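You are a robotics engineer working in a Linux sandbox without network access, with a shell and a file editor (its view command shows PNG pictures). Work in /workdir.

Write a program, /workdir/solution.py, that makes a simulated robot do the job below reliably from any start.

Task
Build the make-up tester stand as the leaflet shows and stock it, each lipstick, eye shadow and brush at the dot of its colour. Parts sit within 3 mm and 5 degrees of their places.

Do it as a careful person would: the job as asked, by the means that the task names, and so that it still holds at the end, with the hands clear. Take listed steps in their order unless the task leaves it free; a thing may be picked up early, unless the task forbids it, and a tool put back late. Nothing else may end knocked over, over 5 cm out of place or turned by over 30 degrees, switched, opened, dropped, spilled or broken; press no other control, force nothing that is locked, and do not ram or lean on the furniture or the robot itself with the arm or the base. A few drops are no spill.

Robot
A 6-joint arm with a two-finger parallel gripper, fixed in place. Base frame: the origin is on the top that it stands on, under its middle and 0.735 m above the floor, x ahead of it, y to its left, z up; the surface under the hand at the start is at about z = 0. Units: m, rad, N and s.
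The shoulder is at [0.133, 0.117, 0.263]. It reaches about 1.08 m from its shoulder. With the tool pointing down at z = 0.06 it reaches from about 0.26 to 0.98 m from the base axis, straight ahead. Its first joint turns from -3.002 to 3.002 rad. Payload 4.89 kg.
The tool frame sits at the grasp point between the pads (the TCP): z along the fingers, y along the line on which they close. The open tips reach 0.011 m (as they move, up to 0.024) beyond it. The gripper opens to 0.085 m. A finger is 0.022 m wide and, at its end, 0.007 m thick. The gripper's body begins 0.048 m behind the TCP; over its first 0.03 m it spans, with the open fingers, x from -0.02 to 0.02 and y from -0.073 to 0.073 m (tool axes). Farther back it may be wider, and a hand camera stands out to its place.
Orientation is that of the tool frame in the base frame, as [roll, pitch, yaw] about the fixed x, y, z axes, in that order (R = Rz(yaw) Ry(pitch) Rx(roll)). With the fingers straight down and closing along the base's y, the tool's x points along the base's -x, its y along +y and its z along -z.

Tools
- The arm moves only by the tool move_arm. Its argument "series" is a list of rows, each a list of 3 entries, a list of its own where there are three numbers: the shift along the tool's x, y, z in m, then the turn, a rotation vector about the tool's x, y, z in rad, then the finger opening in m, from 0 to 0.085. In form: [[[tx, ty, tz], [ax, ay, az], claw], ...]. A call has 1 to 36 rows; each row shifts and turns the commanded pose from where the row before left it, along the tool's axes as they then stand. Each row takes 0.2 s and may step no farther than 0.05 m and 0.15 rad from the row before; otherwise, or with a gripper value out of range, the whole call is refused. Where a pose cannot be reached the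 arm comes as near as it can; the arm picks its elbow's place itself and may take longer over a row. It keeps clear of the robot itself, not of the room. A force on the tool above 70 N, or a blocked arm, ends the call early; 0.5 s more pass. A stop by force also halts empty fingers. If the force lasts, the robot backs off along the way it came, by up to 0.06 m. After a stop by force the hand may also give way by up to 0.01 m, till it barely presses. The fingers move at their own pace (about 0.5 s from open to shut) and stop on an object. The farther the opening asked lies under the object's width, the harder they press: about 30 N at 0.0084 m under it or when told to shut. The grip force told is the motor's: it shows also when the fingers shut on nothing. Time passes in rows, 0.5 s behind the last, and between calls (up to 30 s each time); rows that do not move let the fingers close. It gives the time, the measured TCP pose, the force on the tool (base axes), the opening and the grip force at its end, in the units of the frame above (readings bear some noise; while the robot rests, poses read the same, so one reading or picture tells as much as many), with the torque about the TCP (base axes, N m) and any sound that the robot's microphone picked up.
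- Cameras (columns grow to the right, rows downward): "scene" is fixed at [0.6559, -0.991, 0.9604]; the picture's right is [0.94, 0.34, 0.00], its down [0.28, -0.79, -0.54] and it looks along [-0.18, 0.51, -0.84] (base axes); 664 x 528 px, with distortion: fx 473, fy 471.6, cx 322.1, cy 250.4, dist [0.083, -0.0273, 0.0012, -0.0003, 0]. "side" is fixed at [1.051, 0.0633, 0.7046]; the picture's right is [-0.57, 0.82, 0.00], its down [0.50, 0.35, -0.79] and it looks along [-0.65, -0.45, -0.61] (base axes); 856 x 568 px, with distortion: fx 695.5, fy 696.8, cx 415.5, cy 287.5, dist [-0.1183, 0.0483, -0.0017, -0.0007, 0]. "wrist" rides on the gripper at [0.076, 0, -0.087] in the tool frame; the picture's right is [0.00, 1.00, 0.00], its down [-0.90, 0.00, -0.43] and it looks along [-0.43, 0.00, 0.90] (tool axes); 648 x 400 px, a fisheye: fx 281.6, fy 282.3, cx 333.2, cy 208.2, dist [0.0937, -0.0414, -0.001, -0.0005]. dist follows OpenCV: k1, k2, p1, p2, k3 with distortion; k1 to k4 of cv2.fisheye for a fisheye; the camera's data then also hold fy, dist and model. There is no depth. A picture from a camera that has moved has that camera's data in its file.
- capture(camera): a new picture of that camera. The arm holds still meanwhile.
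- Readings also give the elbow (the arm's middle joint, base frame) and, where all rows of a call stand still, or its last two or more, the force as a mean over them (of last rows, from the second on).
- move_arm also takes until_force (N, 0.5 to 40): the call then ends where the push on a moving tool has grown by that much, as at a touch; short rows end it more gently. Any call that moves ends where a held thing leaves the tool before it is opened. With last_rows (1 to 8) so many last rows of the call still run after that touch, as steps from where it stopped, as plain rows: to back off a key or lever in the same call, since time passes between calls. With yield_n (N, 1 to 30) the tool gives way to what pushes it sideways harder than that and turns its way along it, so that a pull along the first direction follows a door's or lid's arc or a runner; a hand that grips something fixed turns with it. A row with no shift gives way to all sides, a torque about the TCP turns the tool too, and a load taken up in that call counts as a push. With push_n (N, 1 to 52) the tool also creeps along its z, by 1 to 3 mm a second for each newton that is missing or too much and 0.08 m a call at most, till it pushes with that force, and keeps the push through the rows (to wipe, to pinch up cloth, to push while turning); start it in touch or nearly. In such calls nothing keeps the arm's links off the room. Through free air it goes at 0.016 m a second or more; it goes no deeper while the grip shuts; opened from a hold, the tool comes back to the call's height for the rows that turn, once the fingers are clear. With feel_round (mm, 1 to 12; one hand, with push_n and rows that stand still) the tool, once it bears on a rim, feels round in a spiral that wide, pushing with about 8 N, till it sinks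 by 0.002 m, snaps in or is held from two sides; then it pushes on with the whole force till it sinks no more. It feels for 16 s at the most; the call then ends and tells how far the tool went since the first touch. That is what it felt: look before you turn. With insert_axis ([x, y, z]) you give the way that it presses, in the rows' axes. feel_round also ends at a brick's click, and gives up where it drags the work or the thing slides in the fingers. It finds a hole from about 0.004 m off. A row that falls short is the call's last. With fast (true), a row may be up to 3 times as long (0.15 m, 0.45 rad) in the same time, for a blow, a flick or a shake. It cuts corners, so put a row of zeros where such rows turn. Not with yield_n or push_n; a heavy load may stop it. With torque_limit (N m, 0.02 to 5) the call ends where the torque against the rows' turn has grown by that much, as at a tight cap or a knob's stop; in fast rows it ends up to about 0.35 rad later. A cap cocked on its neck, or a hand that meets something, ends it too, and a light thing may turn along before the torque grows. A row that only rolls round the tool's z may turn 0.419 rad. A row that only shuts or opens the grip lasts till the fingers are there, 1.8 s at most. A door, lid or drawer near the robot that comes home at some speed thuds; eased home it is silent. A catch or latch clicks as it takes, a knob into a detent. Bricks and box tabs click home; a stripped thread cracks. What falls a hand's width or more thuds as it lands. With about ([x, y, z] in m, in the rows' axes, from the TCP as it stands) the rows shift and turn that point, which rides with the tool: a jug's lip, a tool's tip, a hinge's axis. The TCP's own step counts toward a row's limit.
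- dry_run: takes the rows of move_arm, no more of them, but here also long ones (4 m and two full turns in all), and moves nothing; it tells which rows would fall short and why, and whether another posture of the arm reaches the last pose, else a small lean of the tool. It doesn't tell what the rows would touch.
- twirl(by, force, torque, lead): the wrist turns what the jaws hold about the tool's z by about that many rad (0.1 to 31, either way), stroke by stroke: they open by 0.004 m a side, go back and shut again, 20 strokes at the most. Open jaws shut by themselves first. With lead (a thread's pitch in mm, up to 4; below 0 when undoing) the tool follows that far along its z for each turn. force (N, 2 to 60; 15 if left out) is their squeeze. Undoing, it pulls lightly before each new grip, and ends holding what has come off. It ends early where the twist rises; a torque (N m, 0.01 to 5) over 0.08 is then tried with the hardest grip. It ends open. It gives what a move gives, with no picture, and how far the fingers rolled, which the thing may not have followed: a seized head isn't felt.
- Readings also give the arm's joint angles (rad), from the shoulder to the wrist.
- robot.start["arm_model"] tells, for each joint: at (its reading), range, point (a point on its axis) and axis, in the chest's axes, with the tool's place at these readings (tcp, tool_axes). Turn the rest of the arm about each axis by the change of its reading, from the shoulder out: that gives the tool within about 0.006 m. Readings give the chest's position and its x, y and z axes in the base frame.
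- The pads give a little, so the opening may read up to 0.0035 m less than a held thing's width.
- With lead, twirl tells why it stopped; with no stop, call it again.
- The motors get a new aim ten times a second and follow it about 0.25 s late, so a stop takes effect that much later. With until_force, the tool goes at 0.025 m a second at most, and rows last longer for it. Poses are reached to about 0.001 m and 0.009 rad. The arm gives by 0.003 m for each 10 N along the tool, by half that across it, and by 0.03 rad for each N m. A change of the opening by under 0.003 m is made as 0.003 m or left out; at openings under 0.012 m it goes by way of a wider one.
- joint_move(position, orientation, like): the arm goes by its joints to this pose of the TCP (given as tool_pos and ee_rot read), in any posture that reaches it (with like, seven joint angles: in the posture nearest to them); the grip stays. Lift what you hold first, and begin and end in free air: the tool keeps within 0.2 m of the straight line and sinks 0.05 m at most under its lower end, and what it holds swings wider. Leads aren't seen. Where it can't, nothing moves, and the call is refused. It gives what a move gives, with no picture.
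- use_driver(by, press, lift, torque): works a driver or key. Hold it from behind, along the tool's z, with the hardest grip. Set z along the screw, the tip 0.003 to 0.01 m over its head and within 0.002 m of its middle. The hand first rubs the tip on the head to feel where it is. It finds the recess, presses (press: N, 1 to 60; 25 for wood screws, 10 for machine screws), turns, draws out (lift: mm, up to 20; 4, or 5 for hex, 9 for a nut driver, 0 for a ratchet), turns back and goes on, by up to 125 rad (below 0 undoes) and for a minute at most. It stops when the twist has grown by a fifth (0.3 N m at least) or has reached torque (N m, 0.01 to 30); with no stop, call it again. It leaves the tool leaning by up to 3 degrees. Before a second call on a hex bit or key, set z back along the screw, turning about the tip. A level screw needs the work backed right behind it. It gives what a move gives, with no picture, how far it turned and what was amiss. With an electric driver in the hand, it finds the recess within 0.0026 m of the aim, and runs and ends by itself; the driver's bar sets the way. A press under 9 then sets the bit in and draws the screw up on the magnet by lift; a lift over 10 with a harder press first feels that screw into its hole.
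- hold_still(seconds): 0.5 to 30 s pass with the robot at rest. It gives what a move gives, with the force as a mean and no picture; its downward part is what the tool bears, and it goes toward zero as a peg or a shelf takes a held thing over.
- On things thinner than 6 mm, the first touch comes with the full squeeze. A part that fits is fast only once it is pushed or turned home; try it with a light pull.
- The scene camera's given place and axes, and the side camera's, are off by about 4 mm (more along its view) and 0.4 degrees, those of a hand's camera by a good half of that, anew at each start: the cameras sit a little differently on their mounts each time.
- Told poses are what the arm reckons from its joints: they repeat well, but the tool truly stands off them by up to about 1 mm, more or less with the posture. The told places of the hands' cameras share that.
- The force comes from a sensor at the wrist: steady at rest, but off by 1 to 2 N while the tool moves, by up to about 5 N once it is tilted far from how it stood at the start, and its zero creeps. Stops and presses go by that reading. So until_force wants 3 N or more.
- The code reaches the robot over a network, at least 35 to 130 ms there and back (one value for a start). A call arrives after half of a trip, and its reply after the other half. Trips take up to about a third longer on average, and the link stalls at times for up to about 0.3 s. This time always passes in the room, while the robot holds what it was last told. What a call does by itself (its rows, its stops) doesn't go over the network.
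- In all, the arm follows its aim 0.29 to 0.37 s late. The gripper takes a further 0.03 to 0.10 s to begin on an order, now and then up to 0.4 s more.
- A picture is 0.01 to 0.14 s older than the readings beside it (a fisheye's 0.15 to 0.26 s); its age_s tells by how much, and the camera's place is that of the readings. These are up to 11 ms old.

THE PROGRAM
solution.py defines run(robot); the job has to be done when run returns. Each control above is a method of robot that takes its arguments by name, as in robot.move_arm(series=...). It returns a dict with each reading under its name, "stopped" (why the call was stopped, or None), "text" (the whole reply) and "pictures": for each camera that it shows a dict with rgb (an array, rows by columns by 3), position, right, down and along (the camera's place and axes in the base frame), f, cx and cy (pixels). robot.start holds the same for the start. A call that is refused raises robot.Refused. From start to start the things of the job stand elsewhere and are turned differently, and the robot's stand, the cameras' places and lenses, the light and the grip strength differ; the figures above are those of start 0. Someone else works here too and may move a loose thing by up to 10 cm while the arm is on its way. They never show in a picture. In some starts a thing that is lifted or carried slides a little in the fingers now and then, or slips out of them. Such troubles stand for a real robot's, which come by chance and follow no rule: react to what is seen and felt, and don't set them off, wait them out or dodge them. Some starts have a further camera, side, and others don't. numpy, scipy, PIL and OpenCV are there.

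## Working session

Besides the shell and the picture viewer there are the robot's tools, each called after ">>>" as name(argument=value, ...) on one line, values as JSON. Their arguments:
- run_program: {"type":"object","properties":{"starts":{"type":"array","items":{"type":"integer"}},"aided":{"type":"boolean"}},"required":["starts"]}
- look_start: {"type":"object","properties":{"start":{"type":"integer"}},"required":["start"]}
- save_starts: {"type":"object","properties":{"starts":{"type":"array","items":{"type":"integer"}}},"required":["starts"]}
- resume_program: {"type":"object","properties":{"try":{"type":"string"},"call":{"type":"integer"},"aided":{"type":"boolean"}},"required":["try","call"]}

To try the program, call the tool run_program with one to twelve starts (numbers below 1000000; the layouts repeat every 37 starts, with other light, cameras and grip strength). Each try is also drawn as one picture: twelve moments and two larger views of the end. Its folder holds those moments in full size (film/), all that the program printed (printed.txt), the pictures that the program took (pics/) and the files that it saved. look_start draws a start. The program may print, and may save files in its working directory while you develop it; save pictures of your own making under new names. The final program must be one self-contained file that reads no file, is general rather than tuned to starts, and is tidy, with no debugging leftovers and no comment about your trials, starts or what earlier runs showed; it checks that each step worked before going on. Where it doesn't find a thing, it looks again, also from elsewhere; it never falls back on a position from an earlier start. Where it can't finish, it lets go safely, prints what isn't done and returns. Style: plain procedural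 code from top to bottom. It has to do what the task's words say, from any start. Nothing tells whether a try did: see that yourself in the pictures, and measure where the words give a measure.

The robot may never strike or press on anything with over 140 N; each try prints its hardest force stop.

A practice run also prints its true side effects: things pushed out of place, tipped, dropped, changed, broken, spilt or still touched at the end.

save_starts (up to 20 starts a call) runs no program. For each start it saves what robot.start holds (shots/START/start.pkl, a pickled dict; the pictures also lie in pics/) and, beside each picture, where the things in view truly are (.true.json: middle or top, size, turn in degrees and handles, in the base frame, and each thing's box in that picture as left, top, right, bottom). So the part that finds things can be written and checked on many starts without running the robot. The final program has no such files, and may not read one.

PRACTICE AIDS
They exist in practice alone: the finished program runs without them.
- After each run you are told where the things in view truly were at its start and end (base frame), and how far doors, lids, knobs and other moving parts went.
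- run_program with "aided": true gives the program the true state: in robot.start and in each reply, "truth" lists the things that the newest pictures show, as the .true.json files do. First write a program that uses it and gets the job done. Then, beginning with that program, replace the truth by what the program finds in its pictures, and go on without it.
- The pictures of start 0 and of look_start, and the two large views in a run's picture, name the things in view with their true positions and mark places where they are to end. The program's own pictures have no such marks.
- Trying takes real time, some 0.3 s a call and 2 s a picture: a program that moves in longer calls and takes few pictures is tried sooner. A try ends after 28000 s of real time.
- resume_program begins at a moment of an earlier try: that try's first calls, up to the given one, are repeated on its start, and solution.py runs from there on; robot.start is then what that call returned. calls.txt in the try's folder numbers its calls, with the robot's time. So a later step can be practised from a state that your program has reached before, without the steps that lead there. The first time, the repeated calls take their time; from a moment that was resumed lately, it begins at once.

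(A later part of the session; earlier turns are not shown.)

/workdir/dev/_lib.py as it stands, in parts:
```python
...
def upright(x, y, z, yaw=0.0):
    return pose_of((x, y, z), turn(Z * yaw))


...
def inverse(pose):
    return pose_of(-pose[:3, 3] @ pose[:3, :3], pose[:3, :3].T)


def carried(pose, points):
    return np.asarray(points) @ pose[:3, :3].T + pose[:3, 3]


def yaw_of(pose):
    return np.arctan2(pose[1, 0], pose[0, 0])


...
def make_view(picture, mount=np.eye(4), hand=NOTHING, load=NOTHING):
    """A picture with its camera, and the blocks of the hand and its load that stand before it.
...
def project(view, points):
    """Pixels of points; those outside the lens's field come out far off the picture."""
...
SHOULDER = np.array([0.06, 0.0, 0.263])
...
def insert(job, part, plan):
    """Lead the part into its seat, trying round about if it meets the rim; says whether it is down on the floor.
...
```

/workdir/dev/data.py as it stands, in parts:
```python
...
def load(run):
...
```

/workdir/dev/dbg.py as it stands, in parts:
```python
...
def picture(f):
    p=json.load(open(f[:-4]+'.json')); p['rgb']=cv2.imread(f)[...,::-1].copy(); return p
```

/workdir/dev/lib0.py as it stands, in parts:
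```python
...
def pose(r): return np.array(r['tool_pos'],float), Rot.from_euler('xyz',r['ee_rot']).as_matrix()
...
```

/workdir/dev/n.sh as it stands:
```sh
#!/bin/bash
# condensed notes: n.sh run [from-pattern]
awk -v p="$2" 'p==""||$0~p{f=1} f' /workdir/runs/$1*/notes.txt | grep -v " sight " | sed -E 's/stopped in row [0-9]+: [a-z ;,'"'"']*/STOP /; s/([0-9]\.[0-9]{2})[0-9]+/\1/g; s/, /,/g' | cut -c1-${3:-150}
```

View /workdir/v/b.png

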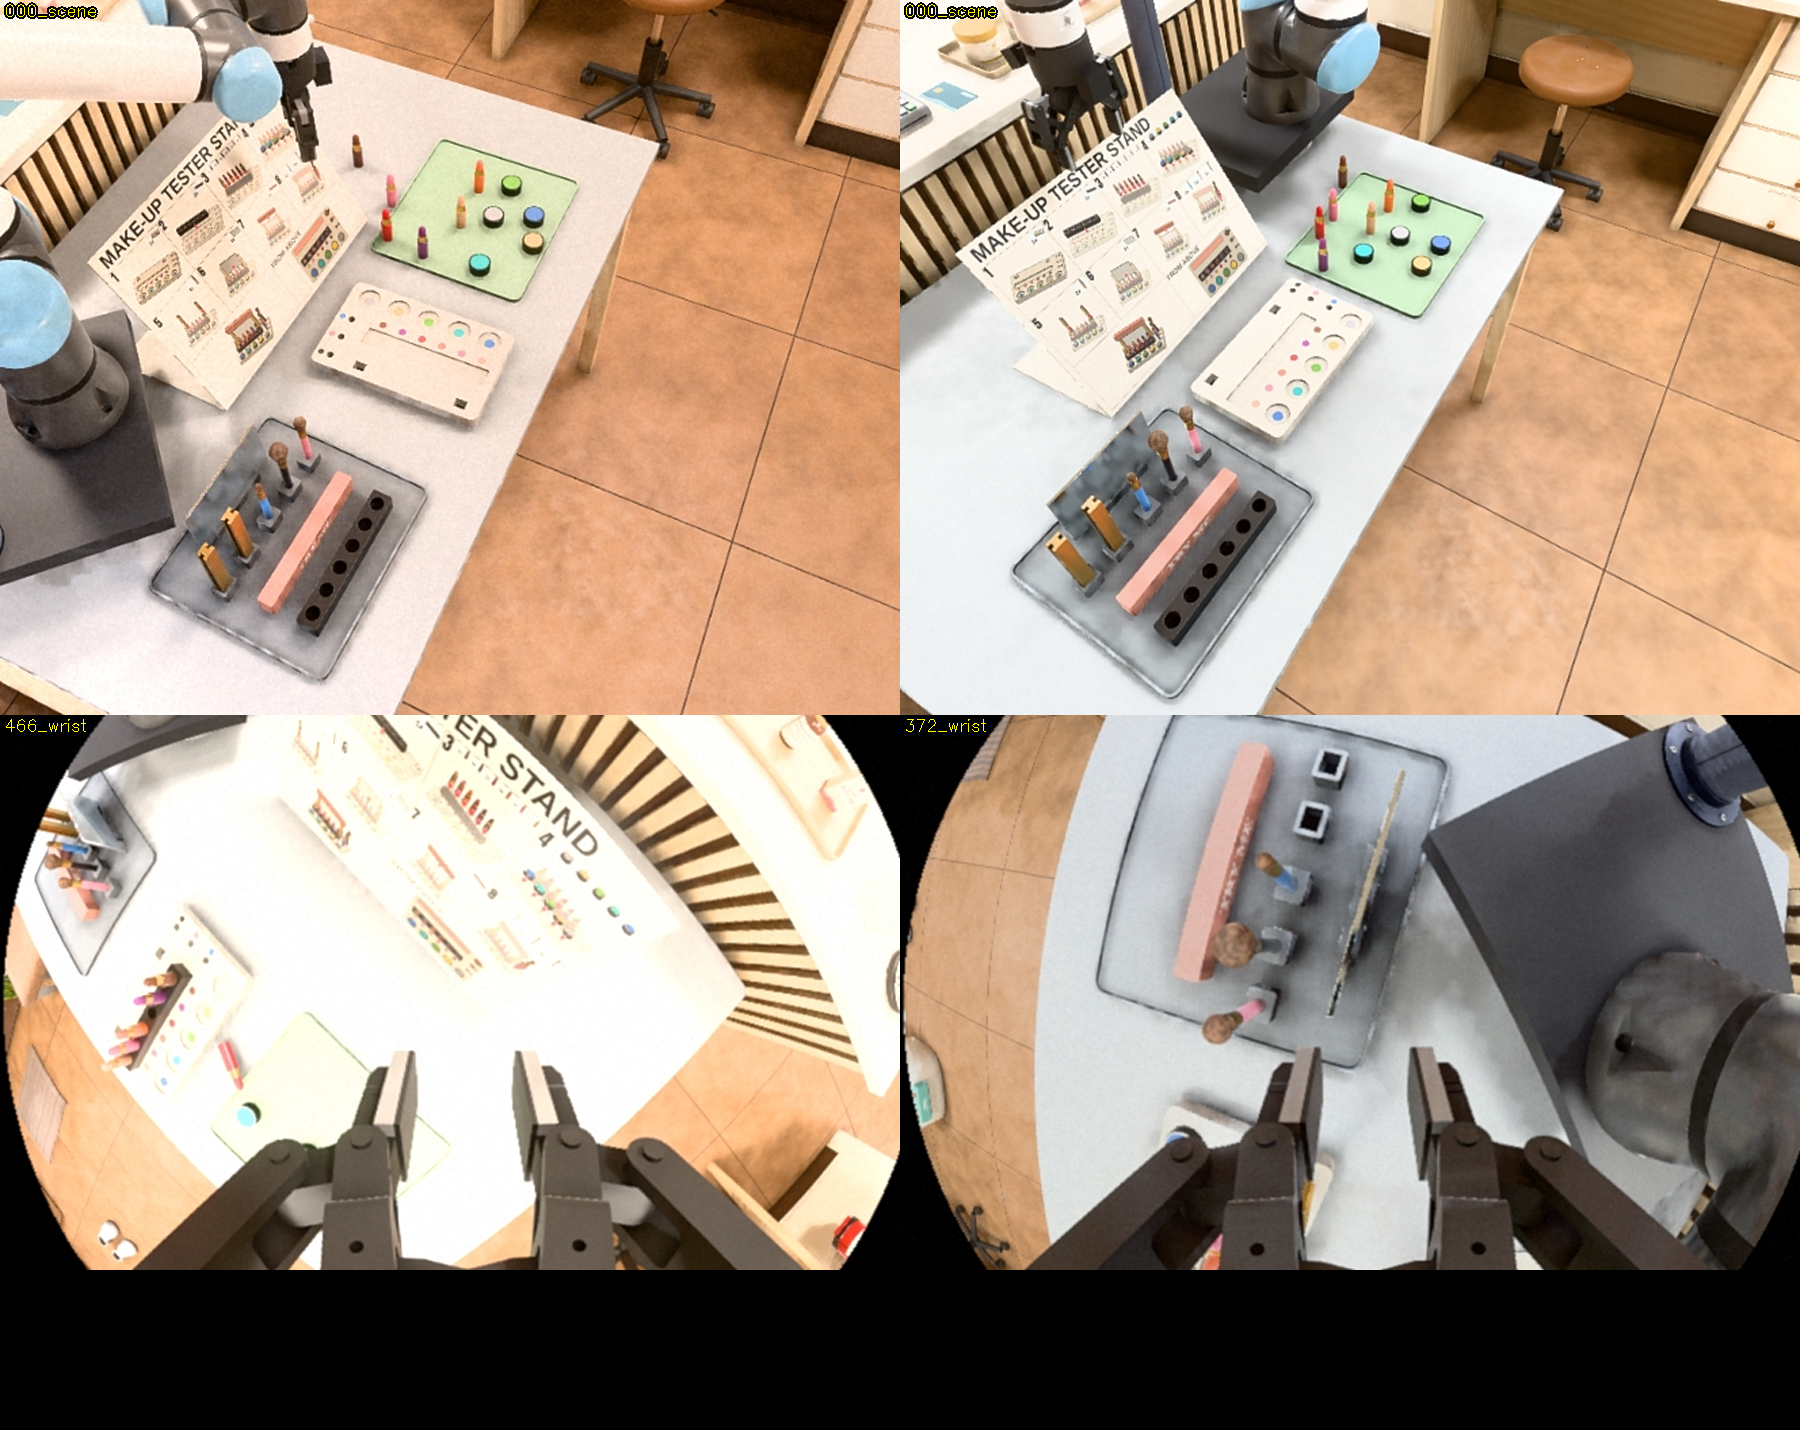

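```bash
cd /workdir/dev; cat > /tmp/c.py <<'E'
import sys; sys.path.insert(0,'/workdir/dev')
from data import *
from scipy.optimize import least_squares
np.set_printoptions(precision=3,suppress=True)
def back(v,px,z): return np.r_[least_squares(lambda x:project(v,np.array([x[0],x[1],z]))-px,(v.pose[:3,3]+v.pose[:3,2]*(z-v.pose[2,3])/v.pose[2,2])[:2]).x,z]
def lf(s):
    p=pickle.load(open(f'/tmp/leaf{s%37}.pkl','rb')); return inverse(upright(*p[:2,3],0,yaw_of(p)))
k=664/900
v=make_view(picture('/workdir/runs/018_start61/pics/000_scene.png'))
for px in ((50,250),(195,85),(657,142),(410,712),(0,662)): print('61 table',carried(lf(61),back(v,np.array(px)*k,0)))
for z in (.2,.25,.3,.35): print(' counter',z,[carried(lf(61),back(v,np.array(px)*k,z)) for px in ((2,175),(120,75))])
v=make_view(picture('/workdir/runs/018_start60/pics/000_scene.png'))
for px in ((2,305),(60,265),(662,190),(350,712)): print('60 table',carried(lf(60),back(v,np.array(px)*k,0)))
for z in (.2,.25,.3,.35): print(' counter',z,[carried(lf(60),back(v,np.array(px)*k,z)) for px in ((2,190),(205,70))])
v=make_view(picture('/workdir/runs/018_start61/pics/466_wrist.png')); k=648/900
for z in (.2,.25,.3,.35): print(' counter wrist',z,[carried(lf(61),back(v,np.array(px)*k,z)) for px in ((722,145),(835,270))])
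print([ (s,carried(lf(s),SHOULDER)[:2]) for s in range(37)])
E
python3 /tmp/c.py | sed 's/array//g'
```

```text
61 table [-0.056  0.434  0.   ]
61 table [0.395 0.459 0.   ]
61 table [ 0.645 -0.385  0.   ]
61 table [-0.44  -0.441  0.   ]
61 table [-0.611  0.044  0.   ]
 counter 0.2 [([-0.077,  0.417,  0.2  ]), ([0.181, 0.403, 0.2  ])]
 counter 0.25 [([-0.107,  0.366,  0.25 ]), ([0.139, 0.353, 0.25 ])]
 counter 0.3 [([-0.136,  0.316,  0.3  ]), ([0.096, 0.303, 0.3  ])]
 counter 0.35 [([-0.166,  0.265,  0.35 ]), ([0.053, 0.253, 0.35 ])]
60 table [-0.199  0.446  0.   ]
60 table [-0.089  0.438  0.   ]
60 table [ 0.615 -0.416  0.   ]
60 table [-0.426 -0.382  0.   ]
 counter 0.2 [([-0.118,  0.397,  0.2  ]), ([0.278, 0.362, 0.2  ])]
 counter 0.25 [([-0.148,  0.325,  0.25 ]), ([0.218, 0.293, 0.25 ])]
 counter 0.3 [([-0.178,  0.254,  0.3  ]), ([0.157, 0.225, 0.3  ])]
 counter 0.35 [([-0.208,  0.182,  0.35 ]), ([0.097, 0.156, 0.35 ])]
 counter wrist 0.2 [([0.344, 0.4  , 0.2  ]), ([0.535, 0.448, 0.2  ])]
 counter wrist 0.25 [([0.328, 0.364, 0.25 ]), ([0.489, 0.404, 0.25 ])]
 counter wrist 0.3 [([0.313, 0.328, 0.3  ]), ([0.442, 0.36 , 0.3  ])]
 counter wrist 0.35 [([0.298, 0.291, 0.35 ]), ([0.396, 0.316, 0.35 ])]
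[(0, ([0.487, 0.132])), (1, ([0.432, 0.146])), (2, ([0.574, 0.158])), (3, ([-0.393,  0.162])), (4, ([0.514, 0.137])), (5, ([-0.464,  0.2  ])), (6, ([-0.327,  0.14 ])), (7, ([0.462, 0.145])), (8, ([0.528, 0.069])), (9, ([-0.326,  0.166])), (10, ([-0.363,  0.16 ])), (11, ([-0.448,  0.142])), (12, ([0.44 , 0.118])), (13, ([-0.42 ,  0.209])), (14, ([0.453, 0.16 ])), (15, ([-0.371,  0.201])), (16, ([0.464, 0.141])), (17, ([-0.314,  0.135])), (18, ([-0.304,  0.168])), (19, ([-0.313,  0.169])), (20, ([-0.335,  0.173])), (21, ([-0.387,  0.216])), (22, ([0.455, 0.14 ])), (23, ([0.476, 0.13 ])), (24, ([-0.322,  0.149])), (25, ([0.412, 0.149])), (26, ([0.439, 0.135])), (27, ([-0.449,  0.159])), (28, ([-0.365,  0.183])), (29, ([-0.421,  0.164])), (30, ([-0.314,  0.16 ])), (31, ([0.457, 0.141])), (32, ([0.46 , 0.137])), (33, ([-0.317,  0.166])), (34, ([-0.301,  0.176])), (35, ([0.463, 0.137])), (36, ([-0.297,  0.177]))]
```

```bash
cd /workdir; for f in runs/0*/notes.txt; do awk -v r=$(basename $(dirname $f)) '/=====/{n=$3" "$4; } / lifted /{tl=$1; k++} / DROP /{print r, "DROP", n, "dt="$1-tl, "lift#"k, $(NF-2),$(NF-1),$NF} / slide /{if ($3>8) print r,"slide",n,$3,"lift#"k}' $f; done | uniq | head -60; dev/n.sh 018_start62 "===== header" 150 | head -50
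```

```text
013_start51 DROP riser  dt=2.2 lift#1 [0.4581, -0.7331, 0.1042]
014_start1 slide orange lipstick 18.7166 lift#4
014_start39 DROP header  dt=7.2 lift#16 [0.4314, -0.3679, 0.2026]
014_start43 DROP beige lipstick dt=1.9 lift#2 [0.6833, 0.199, 0.1317]
014_start50 DROP riser  dt=10.1 lift#1 [0.4303, -0.3831, 0.0439]
017_start56 slide riser  15.9331 lift#1
017_start59 DROP blue eye dt=1.9 lift#8 [0.4888, -0.1583, 0.0976]
018_start61 DROP red lipstick dt=2.2 lift#5 [0.5607, 0.0373, 0.0955]
018_start62 slide left post 24.6658 lift#13
018_start62 DROP header  dt=1.8 lift#16 [0.3919, -0.8346, 0.1263]
018_start62 DROP header  dt=1.8 lift#17 [0.4304, -0.8166, 0.1165]
018_start67 DROP right post dt=4.6 lift#14 [0.439, -0.0997, 0.0954]
018_start69 DROP header  dt=1.6 lift#17 [0.4023, -0.7434, 0.1096]
 715.0 ===== header
 723.9 confirm header [-0.01,-0.13,-0.00] 0.80 0.86 0.47
 727.1 confirm header [-0.26,1.21,-0.00] 0.88 0.98 0.66
 727.1 confirm header [0.22,0.98,0.58] 0.84 0.90 0.54
 727.1 plan header 1.80 15.0 [-54.06,0.0,28.66] 0.03 at [396.37,-855.51,5.81] [-0.00,0.00]
 734.9 grip None [-0.45,-0.31,-0.05] 0.02 20.5 [-0.5,0.5,0.3]
 736.9 lifted 0.02 -1.3
 738.7 STOPPED STOP 
 738.7 DROP header [0.39,-0.83,0.12]
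 740.1 visit [0.39,-0.83,0.0]
 753.2 confirm eye brush [0.47,0.38,-0.28] 0.48 0.88 0.56
 753.2 confirm blush brush [0.73,-0.08,-0.10] 0.79 0.81 0.65
 753.2 confirm bronzer brush [-0.91,0.12,-1.07] 0.69 0.85 0.64
 768.9 side [0.00,0.01,0.99] 303.0 0.89 272.43
 768.9 side [-0.00,0.99,0.01] 177.72 0.47 84.90
 768.9 side [0.00,-0.01,-0.99] 303.04 0.62 188.58
 768.9 side [-0.00,-0.99,-0.01] 170.18 0.51 88.03
 772.8 confirm header [0.58,0.47,-0.00] 0.78 0.86 0.59
 777.3 confirm header [-0.70,-0.29,-0.00] 0.93 0.96 0.60
 777.3 confirm header [0.48,-0.15,-0.87] 0.85 0.91 0.60
 777.3 plan header 1.33 15.0 [-54.06,0.0,28.66] 0.03 at [397.60,-854.15,4.57] [-0.00,0.00]
 785.0 grip None [0.75,0.15,-0.15] 0.02 20.5 [-0.4,0.3,0.8]
 787.0 lifted 0.02 -1.0
 788.8 STOPPED STOP 
 788.8 DROP header [0.43,-0.81,0.11]
 790.3 visit [0.42,-0.81,0.0]
 801.8 confirm eye brush [-0.12,-1.04,0.64] 0.71 0.82 0.66
 801.8 confirm blush brush [-0.18,-1.06,0.95] 0.89 0.74 0.57
 801.8 confirm bronzer brush [1.37,0.24,0.96] 0.46 0.76 0.60
 815.6 side [0.00,0.00,1.0] 304.82 0.85 259.55
 815.6 side [0.01,0.99,0.03] 167.50 0.40 68.09
 815.6 side [0.00,-0.00,-1.0] 302.93 0.56 171.21
 815.6 side [0.00,-0.99,-0.02] 157.64 0.45 71.41
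 823.2 confirm header [0.12,0.73,-0.00] 0.79 0.81 0.54
 827.1 confirm header [-0.22,0.86,-0.00] 0.87 1.0 0.83
 827.1 confirm header [0.55,0.98,0.36] 0.81 0.92 0.67
 827.1 plan header 1.12 15.0 [-16.06,0.0,28.66] 0.03 at [412.65,-864.24,5.92] [-0.00,0.00]
 835.0 grip None [0.77,0.17,0.22] 0.02 20.8 [-0.6,-0.1,0.3]
 836.9 lifted 0.02 -1.2
 849.9 hold [-0.00,0.26,-0.00] [0.00,0.00,0.05] 0.51 0.27
 849.9 hold [0.38,0.47,-0.21] [-0.00,-0.77,0.02] 0.65 0.33
 849.9 host base [-0.25,0.12,0.00] [0.0,-0.0,-0.09] 0.98 0.05
 849.9 host left post [-0.01,-0.00,-0.01] [0.25,0.07,-0.22] 0.88 0.27
 849.9 host right post [0.0,0.0,0.0] [0.0,0.0,0.0] 0.0 0.0
 855.4 touch 4 True [0.00,-0.35,1.82] [-1.8,-0.4,0.9] [0.0,-0.2,-0.02]
 856.7 touch 12 True [0.26,-0.57,1.42] [-1.2,-0.3,0.6] [-0.04,-0.15,0.0]
 863.3 host base [0.24,-0.03,0.00] [0.0,-0.0,-0.05] 1.0 0.16
 863.3 host left post [-0.02,-0.10,-0.0] [0.00,-0.09,-0.31] 0.97 0.12
 863.3 host right post [0.0,0.0,0.0] [0.0,0.0,0.0] 0.0 0.0
 863.3 sits? header [0.07,-0.01,0.85] 0.48 0.80 0.78 0.57
```

```bash
cd /workdir; ls; wc -l src/*.py; cat dev/build.sh; cat src/a_head.py src/b_blocks.py src/b_shapes.py src/c_things.py
```

```text
dev
pics
runs
shots
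solution.py
src
start0
v
   79 src/a_head.py
  101 src/b_blocks.py
  153 src/b_shapes.py
  103 src/c_things.py
  203 src/d_camera.py
  104 src/e_arm.py
  149 src/f_find.py
  160 src/g_plan.py
  287 src/h_look.py
  108 src/i_grip.py
  366 src/j_work.py
   77 src/k_leaflet.py
   13 src/y_start.py
   74 src/z_run.py
 1977 total
#!/bin/bash
# usage: dev/build.sh [experiment file]
cd /workdir; cat src/*.py dev/hooks.py $1 > solution.py; python3 -m pyflakes solution.py 2>/dev/null | grep -v redefinition | head; python3 -c "import ast;ast.parse(open('solution.py').read())"
"""Build the make-up tester stand and stock it.

The steps follow the leaflet: riser, lipsticks, eye shadows, posts, mirror, header, brushes.
Every part is found in the hand camera's pictures, looked at again just before it is gripped,
measured in the fingers, felt into its seat and then looked at once more.

Lengths are in metres, except in the tables of shapes, which are in millimetres.
A pose is a 4 x 4 matrix in the robot's base frame. A part's origin is the middle of its foot.
"""
from itertools import groupby, islice, permutations, product
from types import SimpleNamespace

import cv2
import numpy as np
from scipy.optimize import least_squares, linear_sum_assignment
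from scipy.spatial.transform import Rotation

MM = 0.001
X, Y, Z = np.eye(3)


# ------------------------------------------------------------------ geometry

def turn(vector):
    return cv2.Rodrigues(np.array(vector, float))[0]


def turn_of(matrix):
    return Rotation.from_matrix(matrix).as_rotvec()


def pose_of(position=(0, 0, 0), axes=np.eye(3)):
    pose = np.eye(4)
    pose[:3, :3] = axes
    pose[:3, 3] = position
    return pose


def upright(x, y, z, yaw=0.0):
    return pose_of((x, y, z), turn(Z * yaw))


def shifted(pose, shift):
    return pose_of(pose[:3, 3] + shift, pose[:3, :3])


def inverse(pose):
    return pose_of(-pose[:3, 3] @ pose[:3, :3], pose[:3, :3].T)


def carried(pose, points):
    return np.asarray(points) @ pose[:3, :3].T + pose[:3, 3]


def yaw_of(pose):
    return np.arctan2(pose[1, 0], pose[0, 0])


def length(vectors):
    return np.linalg.norm(vectors, axis=-1)


def unit(vectors):
    return vectors / np.maximum(length(vectors), 1e-12)[..., None]


def wrapped(angle, period=2 * np.pi):
    return (angle + period / 2) % period - period / 2


def angle_between(a, b):
    return np.arccos(np.clip(unit(a) @ unit(b), -1, 1))


def circle(count):
    """Unit vectors all round the z axis."""
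    angles = (np.arange(count) + 0.5) * 2 * np.pi / count
    return np.stack([np.cos(angles), np.sin(angles), 0 * angles], 1)

# ------------------------------------------------------------------ blocks
# A block is [middle, nine numbers of its axes, half sizes, radius of the edges along its z].

NOTHING = np.empty((0, 16))


def block(x, y, z, radius=0.0):
    """A block from its spans in millimetres; a single number stands for a span about zero."""
    spans = np.array([(-s / 2, s / 2) if np.isscalar(s) else sorted(s) for s in (x, y, z)], float) * MM
    return np.r_[spans.mean(1), np.eye(3).ravel(), np.ptp(spans, axis=1) / 2, radius * MM]


def rod(width, z):
    return block(width, width, z, width / 2)


def block_parts(blocks):
    """Middle, axes, the half sizes without the rounding, and the radius."""
    axes = blocks[..., 3:12].reshape(blocks.shape[:-1] + (3, 3))
    return blocks[..., :3], axes, blocks[..., 12:15] - blocks[..., 15:] * (1, 1, 0), blocks[..., 15:]


def placed(pose, blocks):
    """Blocks carried to a pose, or to each of many poses."""
    pose, blocks = np.asarray(pose)[..., None, :, :], np.asarray(blocks)
    middles = (pose[..., :3, :3] @ blocks[:, :3, None])[..., 0] + pose[..., :3, 3]
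    axes = (pose[..., :3, :3] @ block_parts(blocks)[1]).reshape(middles.shape[:-1] + (9,))
    return np.concatenate([middles, axes, np.broadcast_to(blocks[:, 12:], middles.shape[:-1] + (4,))], -1)


def extent(blocks, ways):
    """How far blocks reach out from their middles in some directions."""
    _, axes, core, radius = block_parts(blocks)
    local = np.abs(ways @ axes)
    return (local * core[..., None, :]).sum(-1) + radius * np.hypot(local[..., 0], local[..., 1])


def bottom_of(blocks):
    return (blocks[:, 2] - extent(blocks, Z[None])[:, 0]).min()


def nearest_in(blocks, points):
    middle, axes, core, radius = block_parts(blocks)
    local = ((points - middle)[..., None, :] @ axes)[..., 0, :]
    inside = np.clip(local, -core, core)
    over = (local - inside) * (1, 1, 0)
    return middle + (axes @ (inside + unit(over) * np.minimum(length(over)[..., None], radius))[..., None])[..., 0]


def block_points(blocks, step):
    """Points all over the faces of some blocks."""
    points = []
    for b in blocks:
        spans = [np.linspace(-h, h, int(np.ceil(2 * h / step)) + 1) for h in b[12:15]]
        grid = np.stack(np.meshgrid(*spans), -1).reshape(-1, 3)
        grid = grid[(np.abs(grid) > b[12:15] - 1e-9).any(1)]
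        points.append(nearest_in(b, b[:3] + grid @ block_parts(b)[1].T))
    return np.vstack(points)


def clearance(first, second, most=0.03):
    """For each of several sets of blocks, its least distance from the blocks of the second; negative if they meet."""
    apart_boxes = (np.abs(first[..., :, None, :3] - second[..., None, :, :3])
                   - extent(first, np.eye(3))[..., :, None, :] - extent(second, np.eye(3))[..., None, :, :])
    which, i, j = np.nonzero(apart_boxes.max(-1) < most)
    a, b = first[which, i], second[j] if second.ndim == 2 else second[which, j]
    sides_a, sides_b = (block_parts(s)[1].swapaxes(1, 2) for s in (a, b))
    ways, on_a = [sides_a, sides_b, np.cross(sides_a[:, :, None], sides_b[:, None]).reshape(-1, 9, 3)], a[:, :3]
    for _ in range(3):
        on_b = nearest_in(b, on_a)
        on_a = nearest_in(a, on_b)
        ways.append((on_a - on_b)[:, None])
    ways = np.concatenate(ways, 1)
    ways = np.where(length(ways)[..., None] > 1e-6, unit(ways), Z)
    gaps = np.abs(np.einsum("pwi,pi->pw", ways, a[:, :3] - b[:, :3])) - extent(a, ways) - extent(b, ways)
    least = np.full(len(first), most)
    np.minimum.at(least, which, gaps.max(1, initial=-1))
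    return least


def hidden_by(blocks, points, eye, grow=0.0):
    """Which points lie in or behind some blocks as seen from the eye."""
    blocks, hidden, ways = np.reshape(blocks, (-1, 16)), np.zeros(len(points), bool), eye - points
    share = np.clip(((blocks[:, :3] - eye) @ -ways.T) / (ways ** 2).sum(1), 0, 1)
    miss = ((blocks[:, :3] - eye) ** 2).sum(1)[:, None] + share * (share * (ways ** 2).sum(1)
                                                                   + 2 * (blocks[:, :3] - eye) @ ways.T)
    i, j = np.nonzero(miss < (length(blocks[:, 12:15])[:, None] + 0.002) ** 2)
    middle, axes, core, _ = block_parts(blocks[i])
    start, way = (((v[:, None] @ axes)[:, 0]) for v in (points[j] - middle, ways[j]))
    way[np.abs(way) < 1e-9] = 1e-9
    half = blocks[i, 12:15] + grow
    enter, leave = np.sort([(-half - start) / way, (half - start) / way], 0)
    flat = (way[:, :2] ** 2).sum(1)
    near = -(start * way)[:, :2].sum(1) / flat
    chord = np.sqrt(np.maximum(near ** 2 - ((start[:, :2] ** 2).sum(1) - half[:, 0] ** 2) / flat, 0))
    is_round = core[:, :2].max(1) < 1e-9
    enter[is_round, :2], leave[is_round, :2] = (near - chord)[is_round, None], (near + chord)[is_round, None]
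    hidden[j[np.maximum(enter.max(1), 0) < np.minimum(leave.min(1), 1)]] = True
    return hidden



# ------------------------------------------------------------------ shapes
# An edge point is [place, direction, normal of one face, normal of the other face].

def line_edge(a, b, face, other, step=3.0):
    a, b = np.array(a, float), np.array(b, float)
    count = max(2, int(length(b - a) / step))
    share = (np.arange(count)[:, None] + 0.75) / (count + 0.5)
    return np.hstack([(a + share * (b - a)) * MM, np.tile(np.r_[unit(b - a), face, other], (count, 1))])


def ring_edge(x, y, z, radius, face=Z, outward=False, count=20):
    out = circle(count)
    faces = np.tile(face, (count, 1)) * 1.0
    return np.hstack([(out * radius + (x, y, z)) * MM, np.cross(Z, out), faces, out if outward else faces])


def rim_edge(corners, z, step=3.0, face=Z):
    """The outline of a figure on a level face."""
    pairs = zip(corners, corners[1:] + corners[:1])
    return np.vstack([line_edge((*a, z), (*b, z), face, face, step) for a, b in pairs])


def rectangle(x, y, long, wide):
    return [(x + i * long / 2, y + j * wide / 2) for i, j in ((-1, -1), (1, -1), (1, 1), (-1, 1))]


def box_edges(long, wide, high, step=4.0, least=8):
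    half, middle, edges = np.array([long, wide, high]) / 2, Z * high / 2, []
    for along, first, second in ((X, Y, Z), (Y, Z, X), (Z, X, Y)):
        reach = along * (half - 1.0)
        for i in (-1, 1):
            for j in (-1, 1):
                at = middle + (i * first + j * second) * half
                edges.append(line_edge(at - reach, at + reach, i * first, j * second,
                                       min(step, 2 * length(reach) / least)))
    return np.vstack(edges)


def shape_of(blocks, edges, profile=(), balls=(), opaque=None):
    """A round thing's profile holds stretches of (height, radius), its balls are (height, radius, half length).

    The opaque blocks hide the shape's own edges.
    """
    return SimpleNamespace(blocks=np.array(blocks), edges=np.vstack(edges), profile=profile, balls=np.array(balls) * MM,
                           opaque=np.array(blocks if opaque is None else opaque))


# The base, seen from its front: x to the right, y to the back.
BASE_TOP = 22.5
WELL_FLOOR = 16.5
ROW_X = -22.0
RISER_HOLES = [-82.5 + 33 * i for i in range(6)]
WELLS = [(-102.0 + 51 * i, -56.0) for i in range(5)]
LIPSTICK_DOTS = [(ROW_X + x, -19.0) for x in RISER_HOLES]
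POST_HOLES = [(ROW_X - 82, 63.0), (ROW_X + 82, 63.0)]
BRUSH_HOLES = [(110.0, -10.0), (110.0, 26.0), (110.0, 62.0)]
BRUSH_DOTS = [(125.5, y) for _, y in BRUSH_HOLES]


def base_shape():
    edges = [ring_edge(x, y, BASE_TOP, 6.1) for x, y in LIPSTICK_DOTS]
    edges += [ring_edge(x, y, WELL_FLOOR, 7.8) for x, y in WELLS[:4]]
    edges += [ring_edge(x, y, BASE_TOP, 4.8) for x, y in BRUSH_DOTS]
    edges += [ring_edge(x, y, BASE_TOP, 5.4) for x, y in BRUSH_HOLES]
    edges += [rim_edge(rectangle(x, y, 18.2, 14), BASE_TOP, 2.0) for x, y in POST_HOLES]
    return shape_of([block(270, 164, (0, BASE_TOP), 10)], edges, opaque=NOTHING)


def riser_shape():
    edges = [ring_edge(x, 0, 27.5, 9.5, count=24) for x in RISER_HOLES] + [box_edges(200, 30, 27.2)]
    return shape_of([block(200, 30, (0, 28))], edges)


def lipstick_shape():
    edges = [ring_edge(0, 0, 0, 8.7, -Z, True), ring_edge(0, 0, 40.3, 8.7, Z, True),
             ring_edge(0, 0, 40.3, 7.2, 0 * Z, True), ring_edge(0, 0, 52.4, 7.2, Z, True),
             ring_edge(0, 0, 52.4, 5.8, 0 * Z, True)]
    profile = [[(1, 8.7), (39, 8.7)], [(41, 7.2), (52, 7.2)], [(53, 5.8), (61, 5.8)]]
    case = [rod(18, (0, 40)), rod(14.6, (40, 52.5))]
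    return shape_of(case + [rod(12, (52.5, 68)), rod(7, (68, 72))], edges, profile, [(61.5, 5.8, 10.1)],
                    case + [rod(12, (52.5, 65))])


def shadow_shape():
    edges = [ring_edge(0, 0, 0, 18, -Z, True, 36), ring_edge(0, 0, 17.2, 18, Z, True, 48),
             ring_edge(0, 0, 17.6, 15.2, count=48)]
    return shape_of([rod(36, (0, 18))], edges, [[(1, 18), (16.5, 18)]])


def post_shape():
    side = [(9, -6.8), (9, -2.8), (4, -2.8), (4, 2.8), (9, 2.8), (9, 6.8)]
    edges = [rim_edge(side + [(-x, -y) for x, y in side], 134.7, 1.0)]
    for i, j in product((-1, 1), (-1, 1)):
        edges += [line_edge((9 * i, 6.8 * j, 2), (9 * i, 6.8 * j, 132), X * i, Y * j, 4.0),
                  line_edge((9 * i, 2.8 * j, 0), (9 * i, 6.8 * j, 0), -Z, X * i, 1.0),
                  line_edge((0, 6.8 * j, 0), (9 * i, 6.8 * j, 0), -Z, Y * j, 2.0)]
    return shape_of([block(18, 14, (0, 135))], edges)


def mirror_shape():
    return shape_of([block(154, 4, (0, 103))], [box_edges(154, 3.6, 103)])


def header_shape():
    sockets = [rim_edge(rectangle(x, 0, 18.6, 14.4), 0, 2.0, -Z) for x in (-82, 82)]
    return shape_of([block(200, 23, (0, 31))], [box_edges(200, 23, 30.8, 5.0, 14)] + sockets)


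def brush_shape(ferrule, head, half, tall):
    """A handle, a ferrule that widens to this width, and a head of this width and half length."""
    edges = [ring_edge(0, 0, 0, 5.1, -Z, True, 16), ring_edge(0, 0, 81.2, 5.1, 0 * Z, True, 16),
             ring_edge(0, 0, 101.5, ferrule / 2, 0 * Z, True, 16)]
    profile = [[(1, 5.1), (80, 5.1)], [(82, 5.1), (100.5, ferrule / 2)],
               [(102.5, ferrule / 2 + 0.2), (tall - half - 3, 0.465 * head)]]
    stem = [rod(10.3, (0, 84)), rod(ferrule, (84, 102))]
    return shape_of(stem + [rod(0.75 * head, (102, tall)), rod(head, (107, tall - 6))], edges, profile,
                    [(tall - half, head / 2, half)], stem + [rod(0.8 * head, (tall - 1.6 * half, tall - 0.4 * half))])


HOLDERS = {"post": [block(28, 28, (-4, 21))], "brush": [rod(34, (-4, 21))], "mirror": [block(110, 20, (-4, 18))]}


def tip_reach(gap):
    """How far the finger tips stand out beyond the TCP at this opening."""
    return 0.011 + np.sqrt(0.0575 ** 2 - (gap / 2 - 0.0055) ** 2) - 0.044


def hand_blocks(gap):
    """The hand in the tool frame. The two pads come first."""
    side, tip = gap / 2 / MM, tip_reach(gap) / MM
    knuckle = 64 + 0.25 * side
    blocks = [block(22, (s * side, s * (side + 7.5)), (tip - 37.5, tip)) for s in (-1, 1)]
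    for s in (-1, 1):
        blocks += [block(15, (s * (side + 5), s * (side + 13)), (tip - 38, tip - 16)),
                   block(27, (s * (side + 1), s * (side + 31)), (tip - 56, tip - 37)),
                   block(38, (s * (0.5 * side + 6), s * (0.5 * (side + 31 + knuckle))), (tip - 72, tip - 50))]
    return np.array(blocks + [block(40, 2 * knuckle, (-98, -58)), block(40, 56, (-60, -48)), rod(82, (-298, -86)),
                              block((36, 98), 30, (-127, -84)), block((-60, -36), 38, (-127, -80))])


# The leaflet's frame lies in its sheet: x along the lower edge, z up the sheet, y to its back.
LEAFLET_LEAN = pose_of(axes=turn(-X * np.radians(30)))


def leaflet_shape():
    def frame(x0, x1, z0, z1):
        corners = [(x0, 0, z0), (x1, 0, z0), (x1, 0, z1), (x0, 0, z1)]
        return [line_edge(a, b, -Y, -Y, 6.0) for a, b in zip(corners, corners[1:] + corners[:1])]

    edges = frame(-210, 210, 3, 303) + frame(45, 159, 14, 80) + frame(51, 134, 67, 77) + frame(51, 134, 45, 58)
    foot = placed(inverse(LEAFLET_LEAN), [block(422, (2, 200), (0, 4))])
    return shape_of([block(422, (0, 4), (0, 305)), foot[0]], edges, opaque=NOTHING)


# ------------------------------------------------------------------ the things of the job

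LIPSTICK_COLOURS = {"beige": [(222, 178, 128), (242, 196, 168)], "pink": [(234, 144, 148), (244, 168, 180)],
                    "orange": [(236, 136, 88), (250, 162, 140)], "red": [(202, 62, 45), (238, 80, 78)],
                    "purple": [(140, 84, 112), (195, 90, 164)], "brown": [(122, 90, 60), (172, 108, 80)]}
SHADOW_COLOURS = {"blue": (150, 186, 246), "teal": (125, 243, 238), "green": (190, 243, 140),
                  "yellow": (248, 228, 178), "grey": (243, 236, 232)}
BRUSH_COLOURS = {"eye": (64, 106, 160), "blush": (214, 134, 150), "bronzer": (40, 33, 29)}
BRUSH_SIZES = {"eye": (10, 10.4, 6.4, 114.5), "blush": (12.4, 17.6, 10, 125), "bronzer": (14.4, 24.6, 14, 134)}
HOLE, GOLD, HAIR = (11, 5, 4), (140, 98, 43), (148, 110, 85)
SALMON, PAPER = (240, 182, 168), (240, 234, 218)
DARK_LINE = None
BARS = ("riser", "header")


def spots(colour, width, points):
    """Points of a thing that show a colour, in patches of about this width."""
    return SimpleNamespace(colour=colour, width=width * MM, points=np.array(points, float).reshape(-1, 3) * MM)


def on_axis(*heights):
    return [(0, 0, z) for z in heights]


def resting(shape, axes):
    """The pose in which a shape lies on the ground at the origin when it is turned like this."""
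    return pose_of(-Z * bottom_of(placed(pose_of(axes=axes), shape.blocks)), axes)


def make_thing(name, kind, shape, looks, period, falls=(), seat=None):
    """The period is the turn about its z axis that leaves the thing the same; 0 for a round thing."""
    return SimpleNamespace(name=name, kind=kind, shape=shape, looks=looks, period=period, seat=seat,
                           rests=[np.eye(4)] + [resting(shape, axes) for axes in falls],
                           points=block_points(shape.blocks, 0.007), pose=None, last=None, holder=NOTHING,
                           members=[], shades=None, failed_grips=[], lost=False, done=False, seen=False)


def make_leaflet():
    discs = [(80, 115, 175), (60, 155, 140), (110, 155, 60), (222, 182, 62)]
    looks = [spots(c, 15, (59 + 21.5 * i, 0, 24)) for i, c in enumerate(discs)]
    looks += [spots((218, 145, 112), 12, [(x, 0, 72) for x in (58, 80, 105, 128)]),
              spots((85, 70, 55), 14, [(-70, 0, 237), (-40, 0, 231), (55, 0, 51), (130, 0, 51)]),
              spots((125, 122, 112), 25, [(x, 0, 286) for x in range(-185, 135, 40)]),
              spots(PAPER, 200, [(x, 0, z) for x in (-180, -20, 20, 185) for z in (25, 70)]
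                    + [(x, 0, 300) for x in (-190, -100, 0, 100, 190)])]
    leaflet = make_thing("leaflet", "leaflet", leaflet_shape(), looks, 2 * np.pi)
    leaflet.rests = [LEAFLET_LEAN]
    return leaflet


def make_base():
    wells = [(135, 175, 235), (110, 228, 222), (178, 225, 125), (244, 215, 150)]
    dots = [(240, 205, 175), (246, 175, 185), (248, 165, 120), (240, 115, 110), (180, 115, 175), (175, 130, 105)]
    looks = [spots(c, 15, (*at, WELL_FLOOR)) for c, at in zip(wells, WELLS)]
    looks += [spots(c, 12, (*at, BASE_TOP)) for c, at in zip(dots, LIPSTICK_DOTS)]
    looks += [spots((125, 118, 105), 14, [(*at, BASE_TOP) for at in POST_HOLES + BRUSH_HOLES]),
              spots(PAPER, 200, [(x, y, BASE_TOP) for x in (-128, 90) for y in (-30, 40, 74)])]
    return make_thing("base", "base", base_shape(), looks, 2 * np.pi)


def make_stand(base, built):
    """The base with some parts built on it, as one thing."""
    stand = make_base()
    stand.members = [base] + built
    for part in built:
        stand.shape.edges = np.vstack([stand.shape.edges, part.shape.edges + np.r_[part.seat[:3, 3], np.zeros(9)]])
        stand.shape.opaque = np.vstack([stand.shape.opaque, placed(part.seat, part.shape.opaque)])
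        for i, at in enumerate(WELLS[:4]):
            if length(part.seat[:2, 3] / MM - at) < 1:
                stand.looks[i] = spots(part.looks[0].colour, 30, carried(part.seat, part.looks[0].points) / MM)
    return stand


def make_parts():
    """The parts in the leaflet's order, each with its seat in the base's frame."""
    def seat(at, height):
        return upright(at[0] * MM, at[1] * MM, height * MM)

    side, face = turn(Y * np.pi / 2), turn(X * np.pi / 2)
    looks = [spots(HOLE, 19, [(x + dx, 0, 26) for x in np.roll(RISER_HOLES, 3) for dx in (0, -3, 3)])]
    parts = [make_thing("riser", "riser", riser_shape(), looks, np.pi, [face, side], seat((ROW_X, 8), 16.8))]
    for (name, (case, stick)), x in zip(LIPSTICK_COLOURS.items(), RISER_HOLES):
        looks = [spots(case, 17, on_axis(20, 5, 12, 28, 35)), spots(stick, 12, on_axis(56, 60, 64, 69))]
        parts.append(make_thing(name + " lipstick", "lipstick", lipstick_shape(), looks, 0, [side],
                                seat((ROW_X + x, 8), 30)))
    for (name, colour), at in zip(SHADOW_COLOURS.items(), WELLS):
        looks = [spots(colour, 30, np.vstack([np.zeros(3), circle(6) * 11]) + Z * 18),
                 spots(DARK_LINE, 4, circle(12) * 16.7 + Z * 16)]
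        parts.append(make_thing(name + " eye shadow", "shadow", shadow_shape(), looks, 0, seat=seat(at, 17)))
    for name, at in zip(("left post", "right post"), POST_HOLES):
        looks = [spots(GOLD, 18, on_axis(80, 32, 45, 60, 95, 110, 122, 130))]
        parts.append(make_thing(name, "post", post_shape(), looks, np.pi, [side, face], seat(at, 4.8)))
    parts.append(make_thing("mirror", "mirror", mirror_shape(), [], np.pi, seat=seat((ROW_X, 63), BASE_TOP)))
    looks = [spots(SALMON, 22, [(0, 0, 16)] + [(x, y, z) for x in (-93, -60, -25, 25, 60, 93)
                                               for y, z in ((-7, 10), (7, 10), (0, 25))])]
    parts.append(make_thing("header", "header", header_shape(), looks, np.pi, [face, side], seat((ROW_X, 63), 128.3)))
    for (name, colour), at in zip(BRUSH_COLOURS.items(), BRUSH_HOLES):
        _, head, _, tall = size = BRUSH_SIZES[name]
        looks = [spots(colour, 11, on_axis(55, 30, 42, 66, 76)), spots(HAIR, head, on_axis(106, tall - 7))]
        parts.append(make_thing(name + " brush", "brush", brush_shape(*size), looks, 0, [side], seat(at, 5)))
    return parts
```

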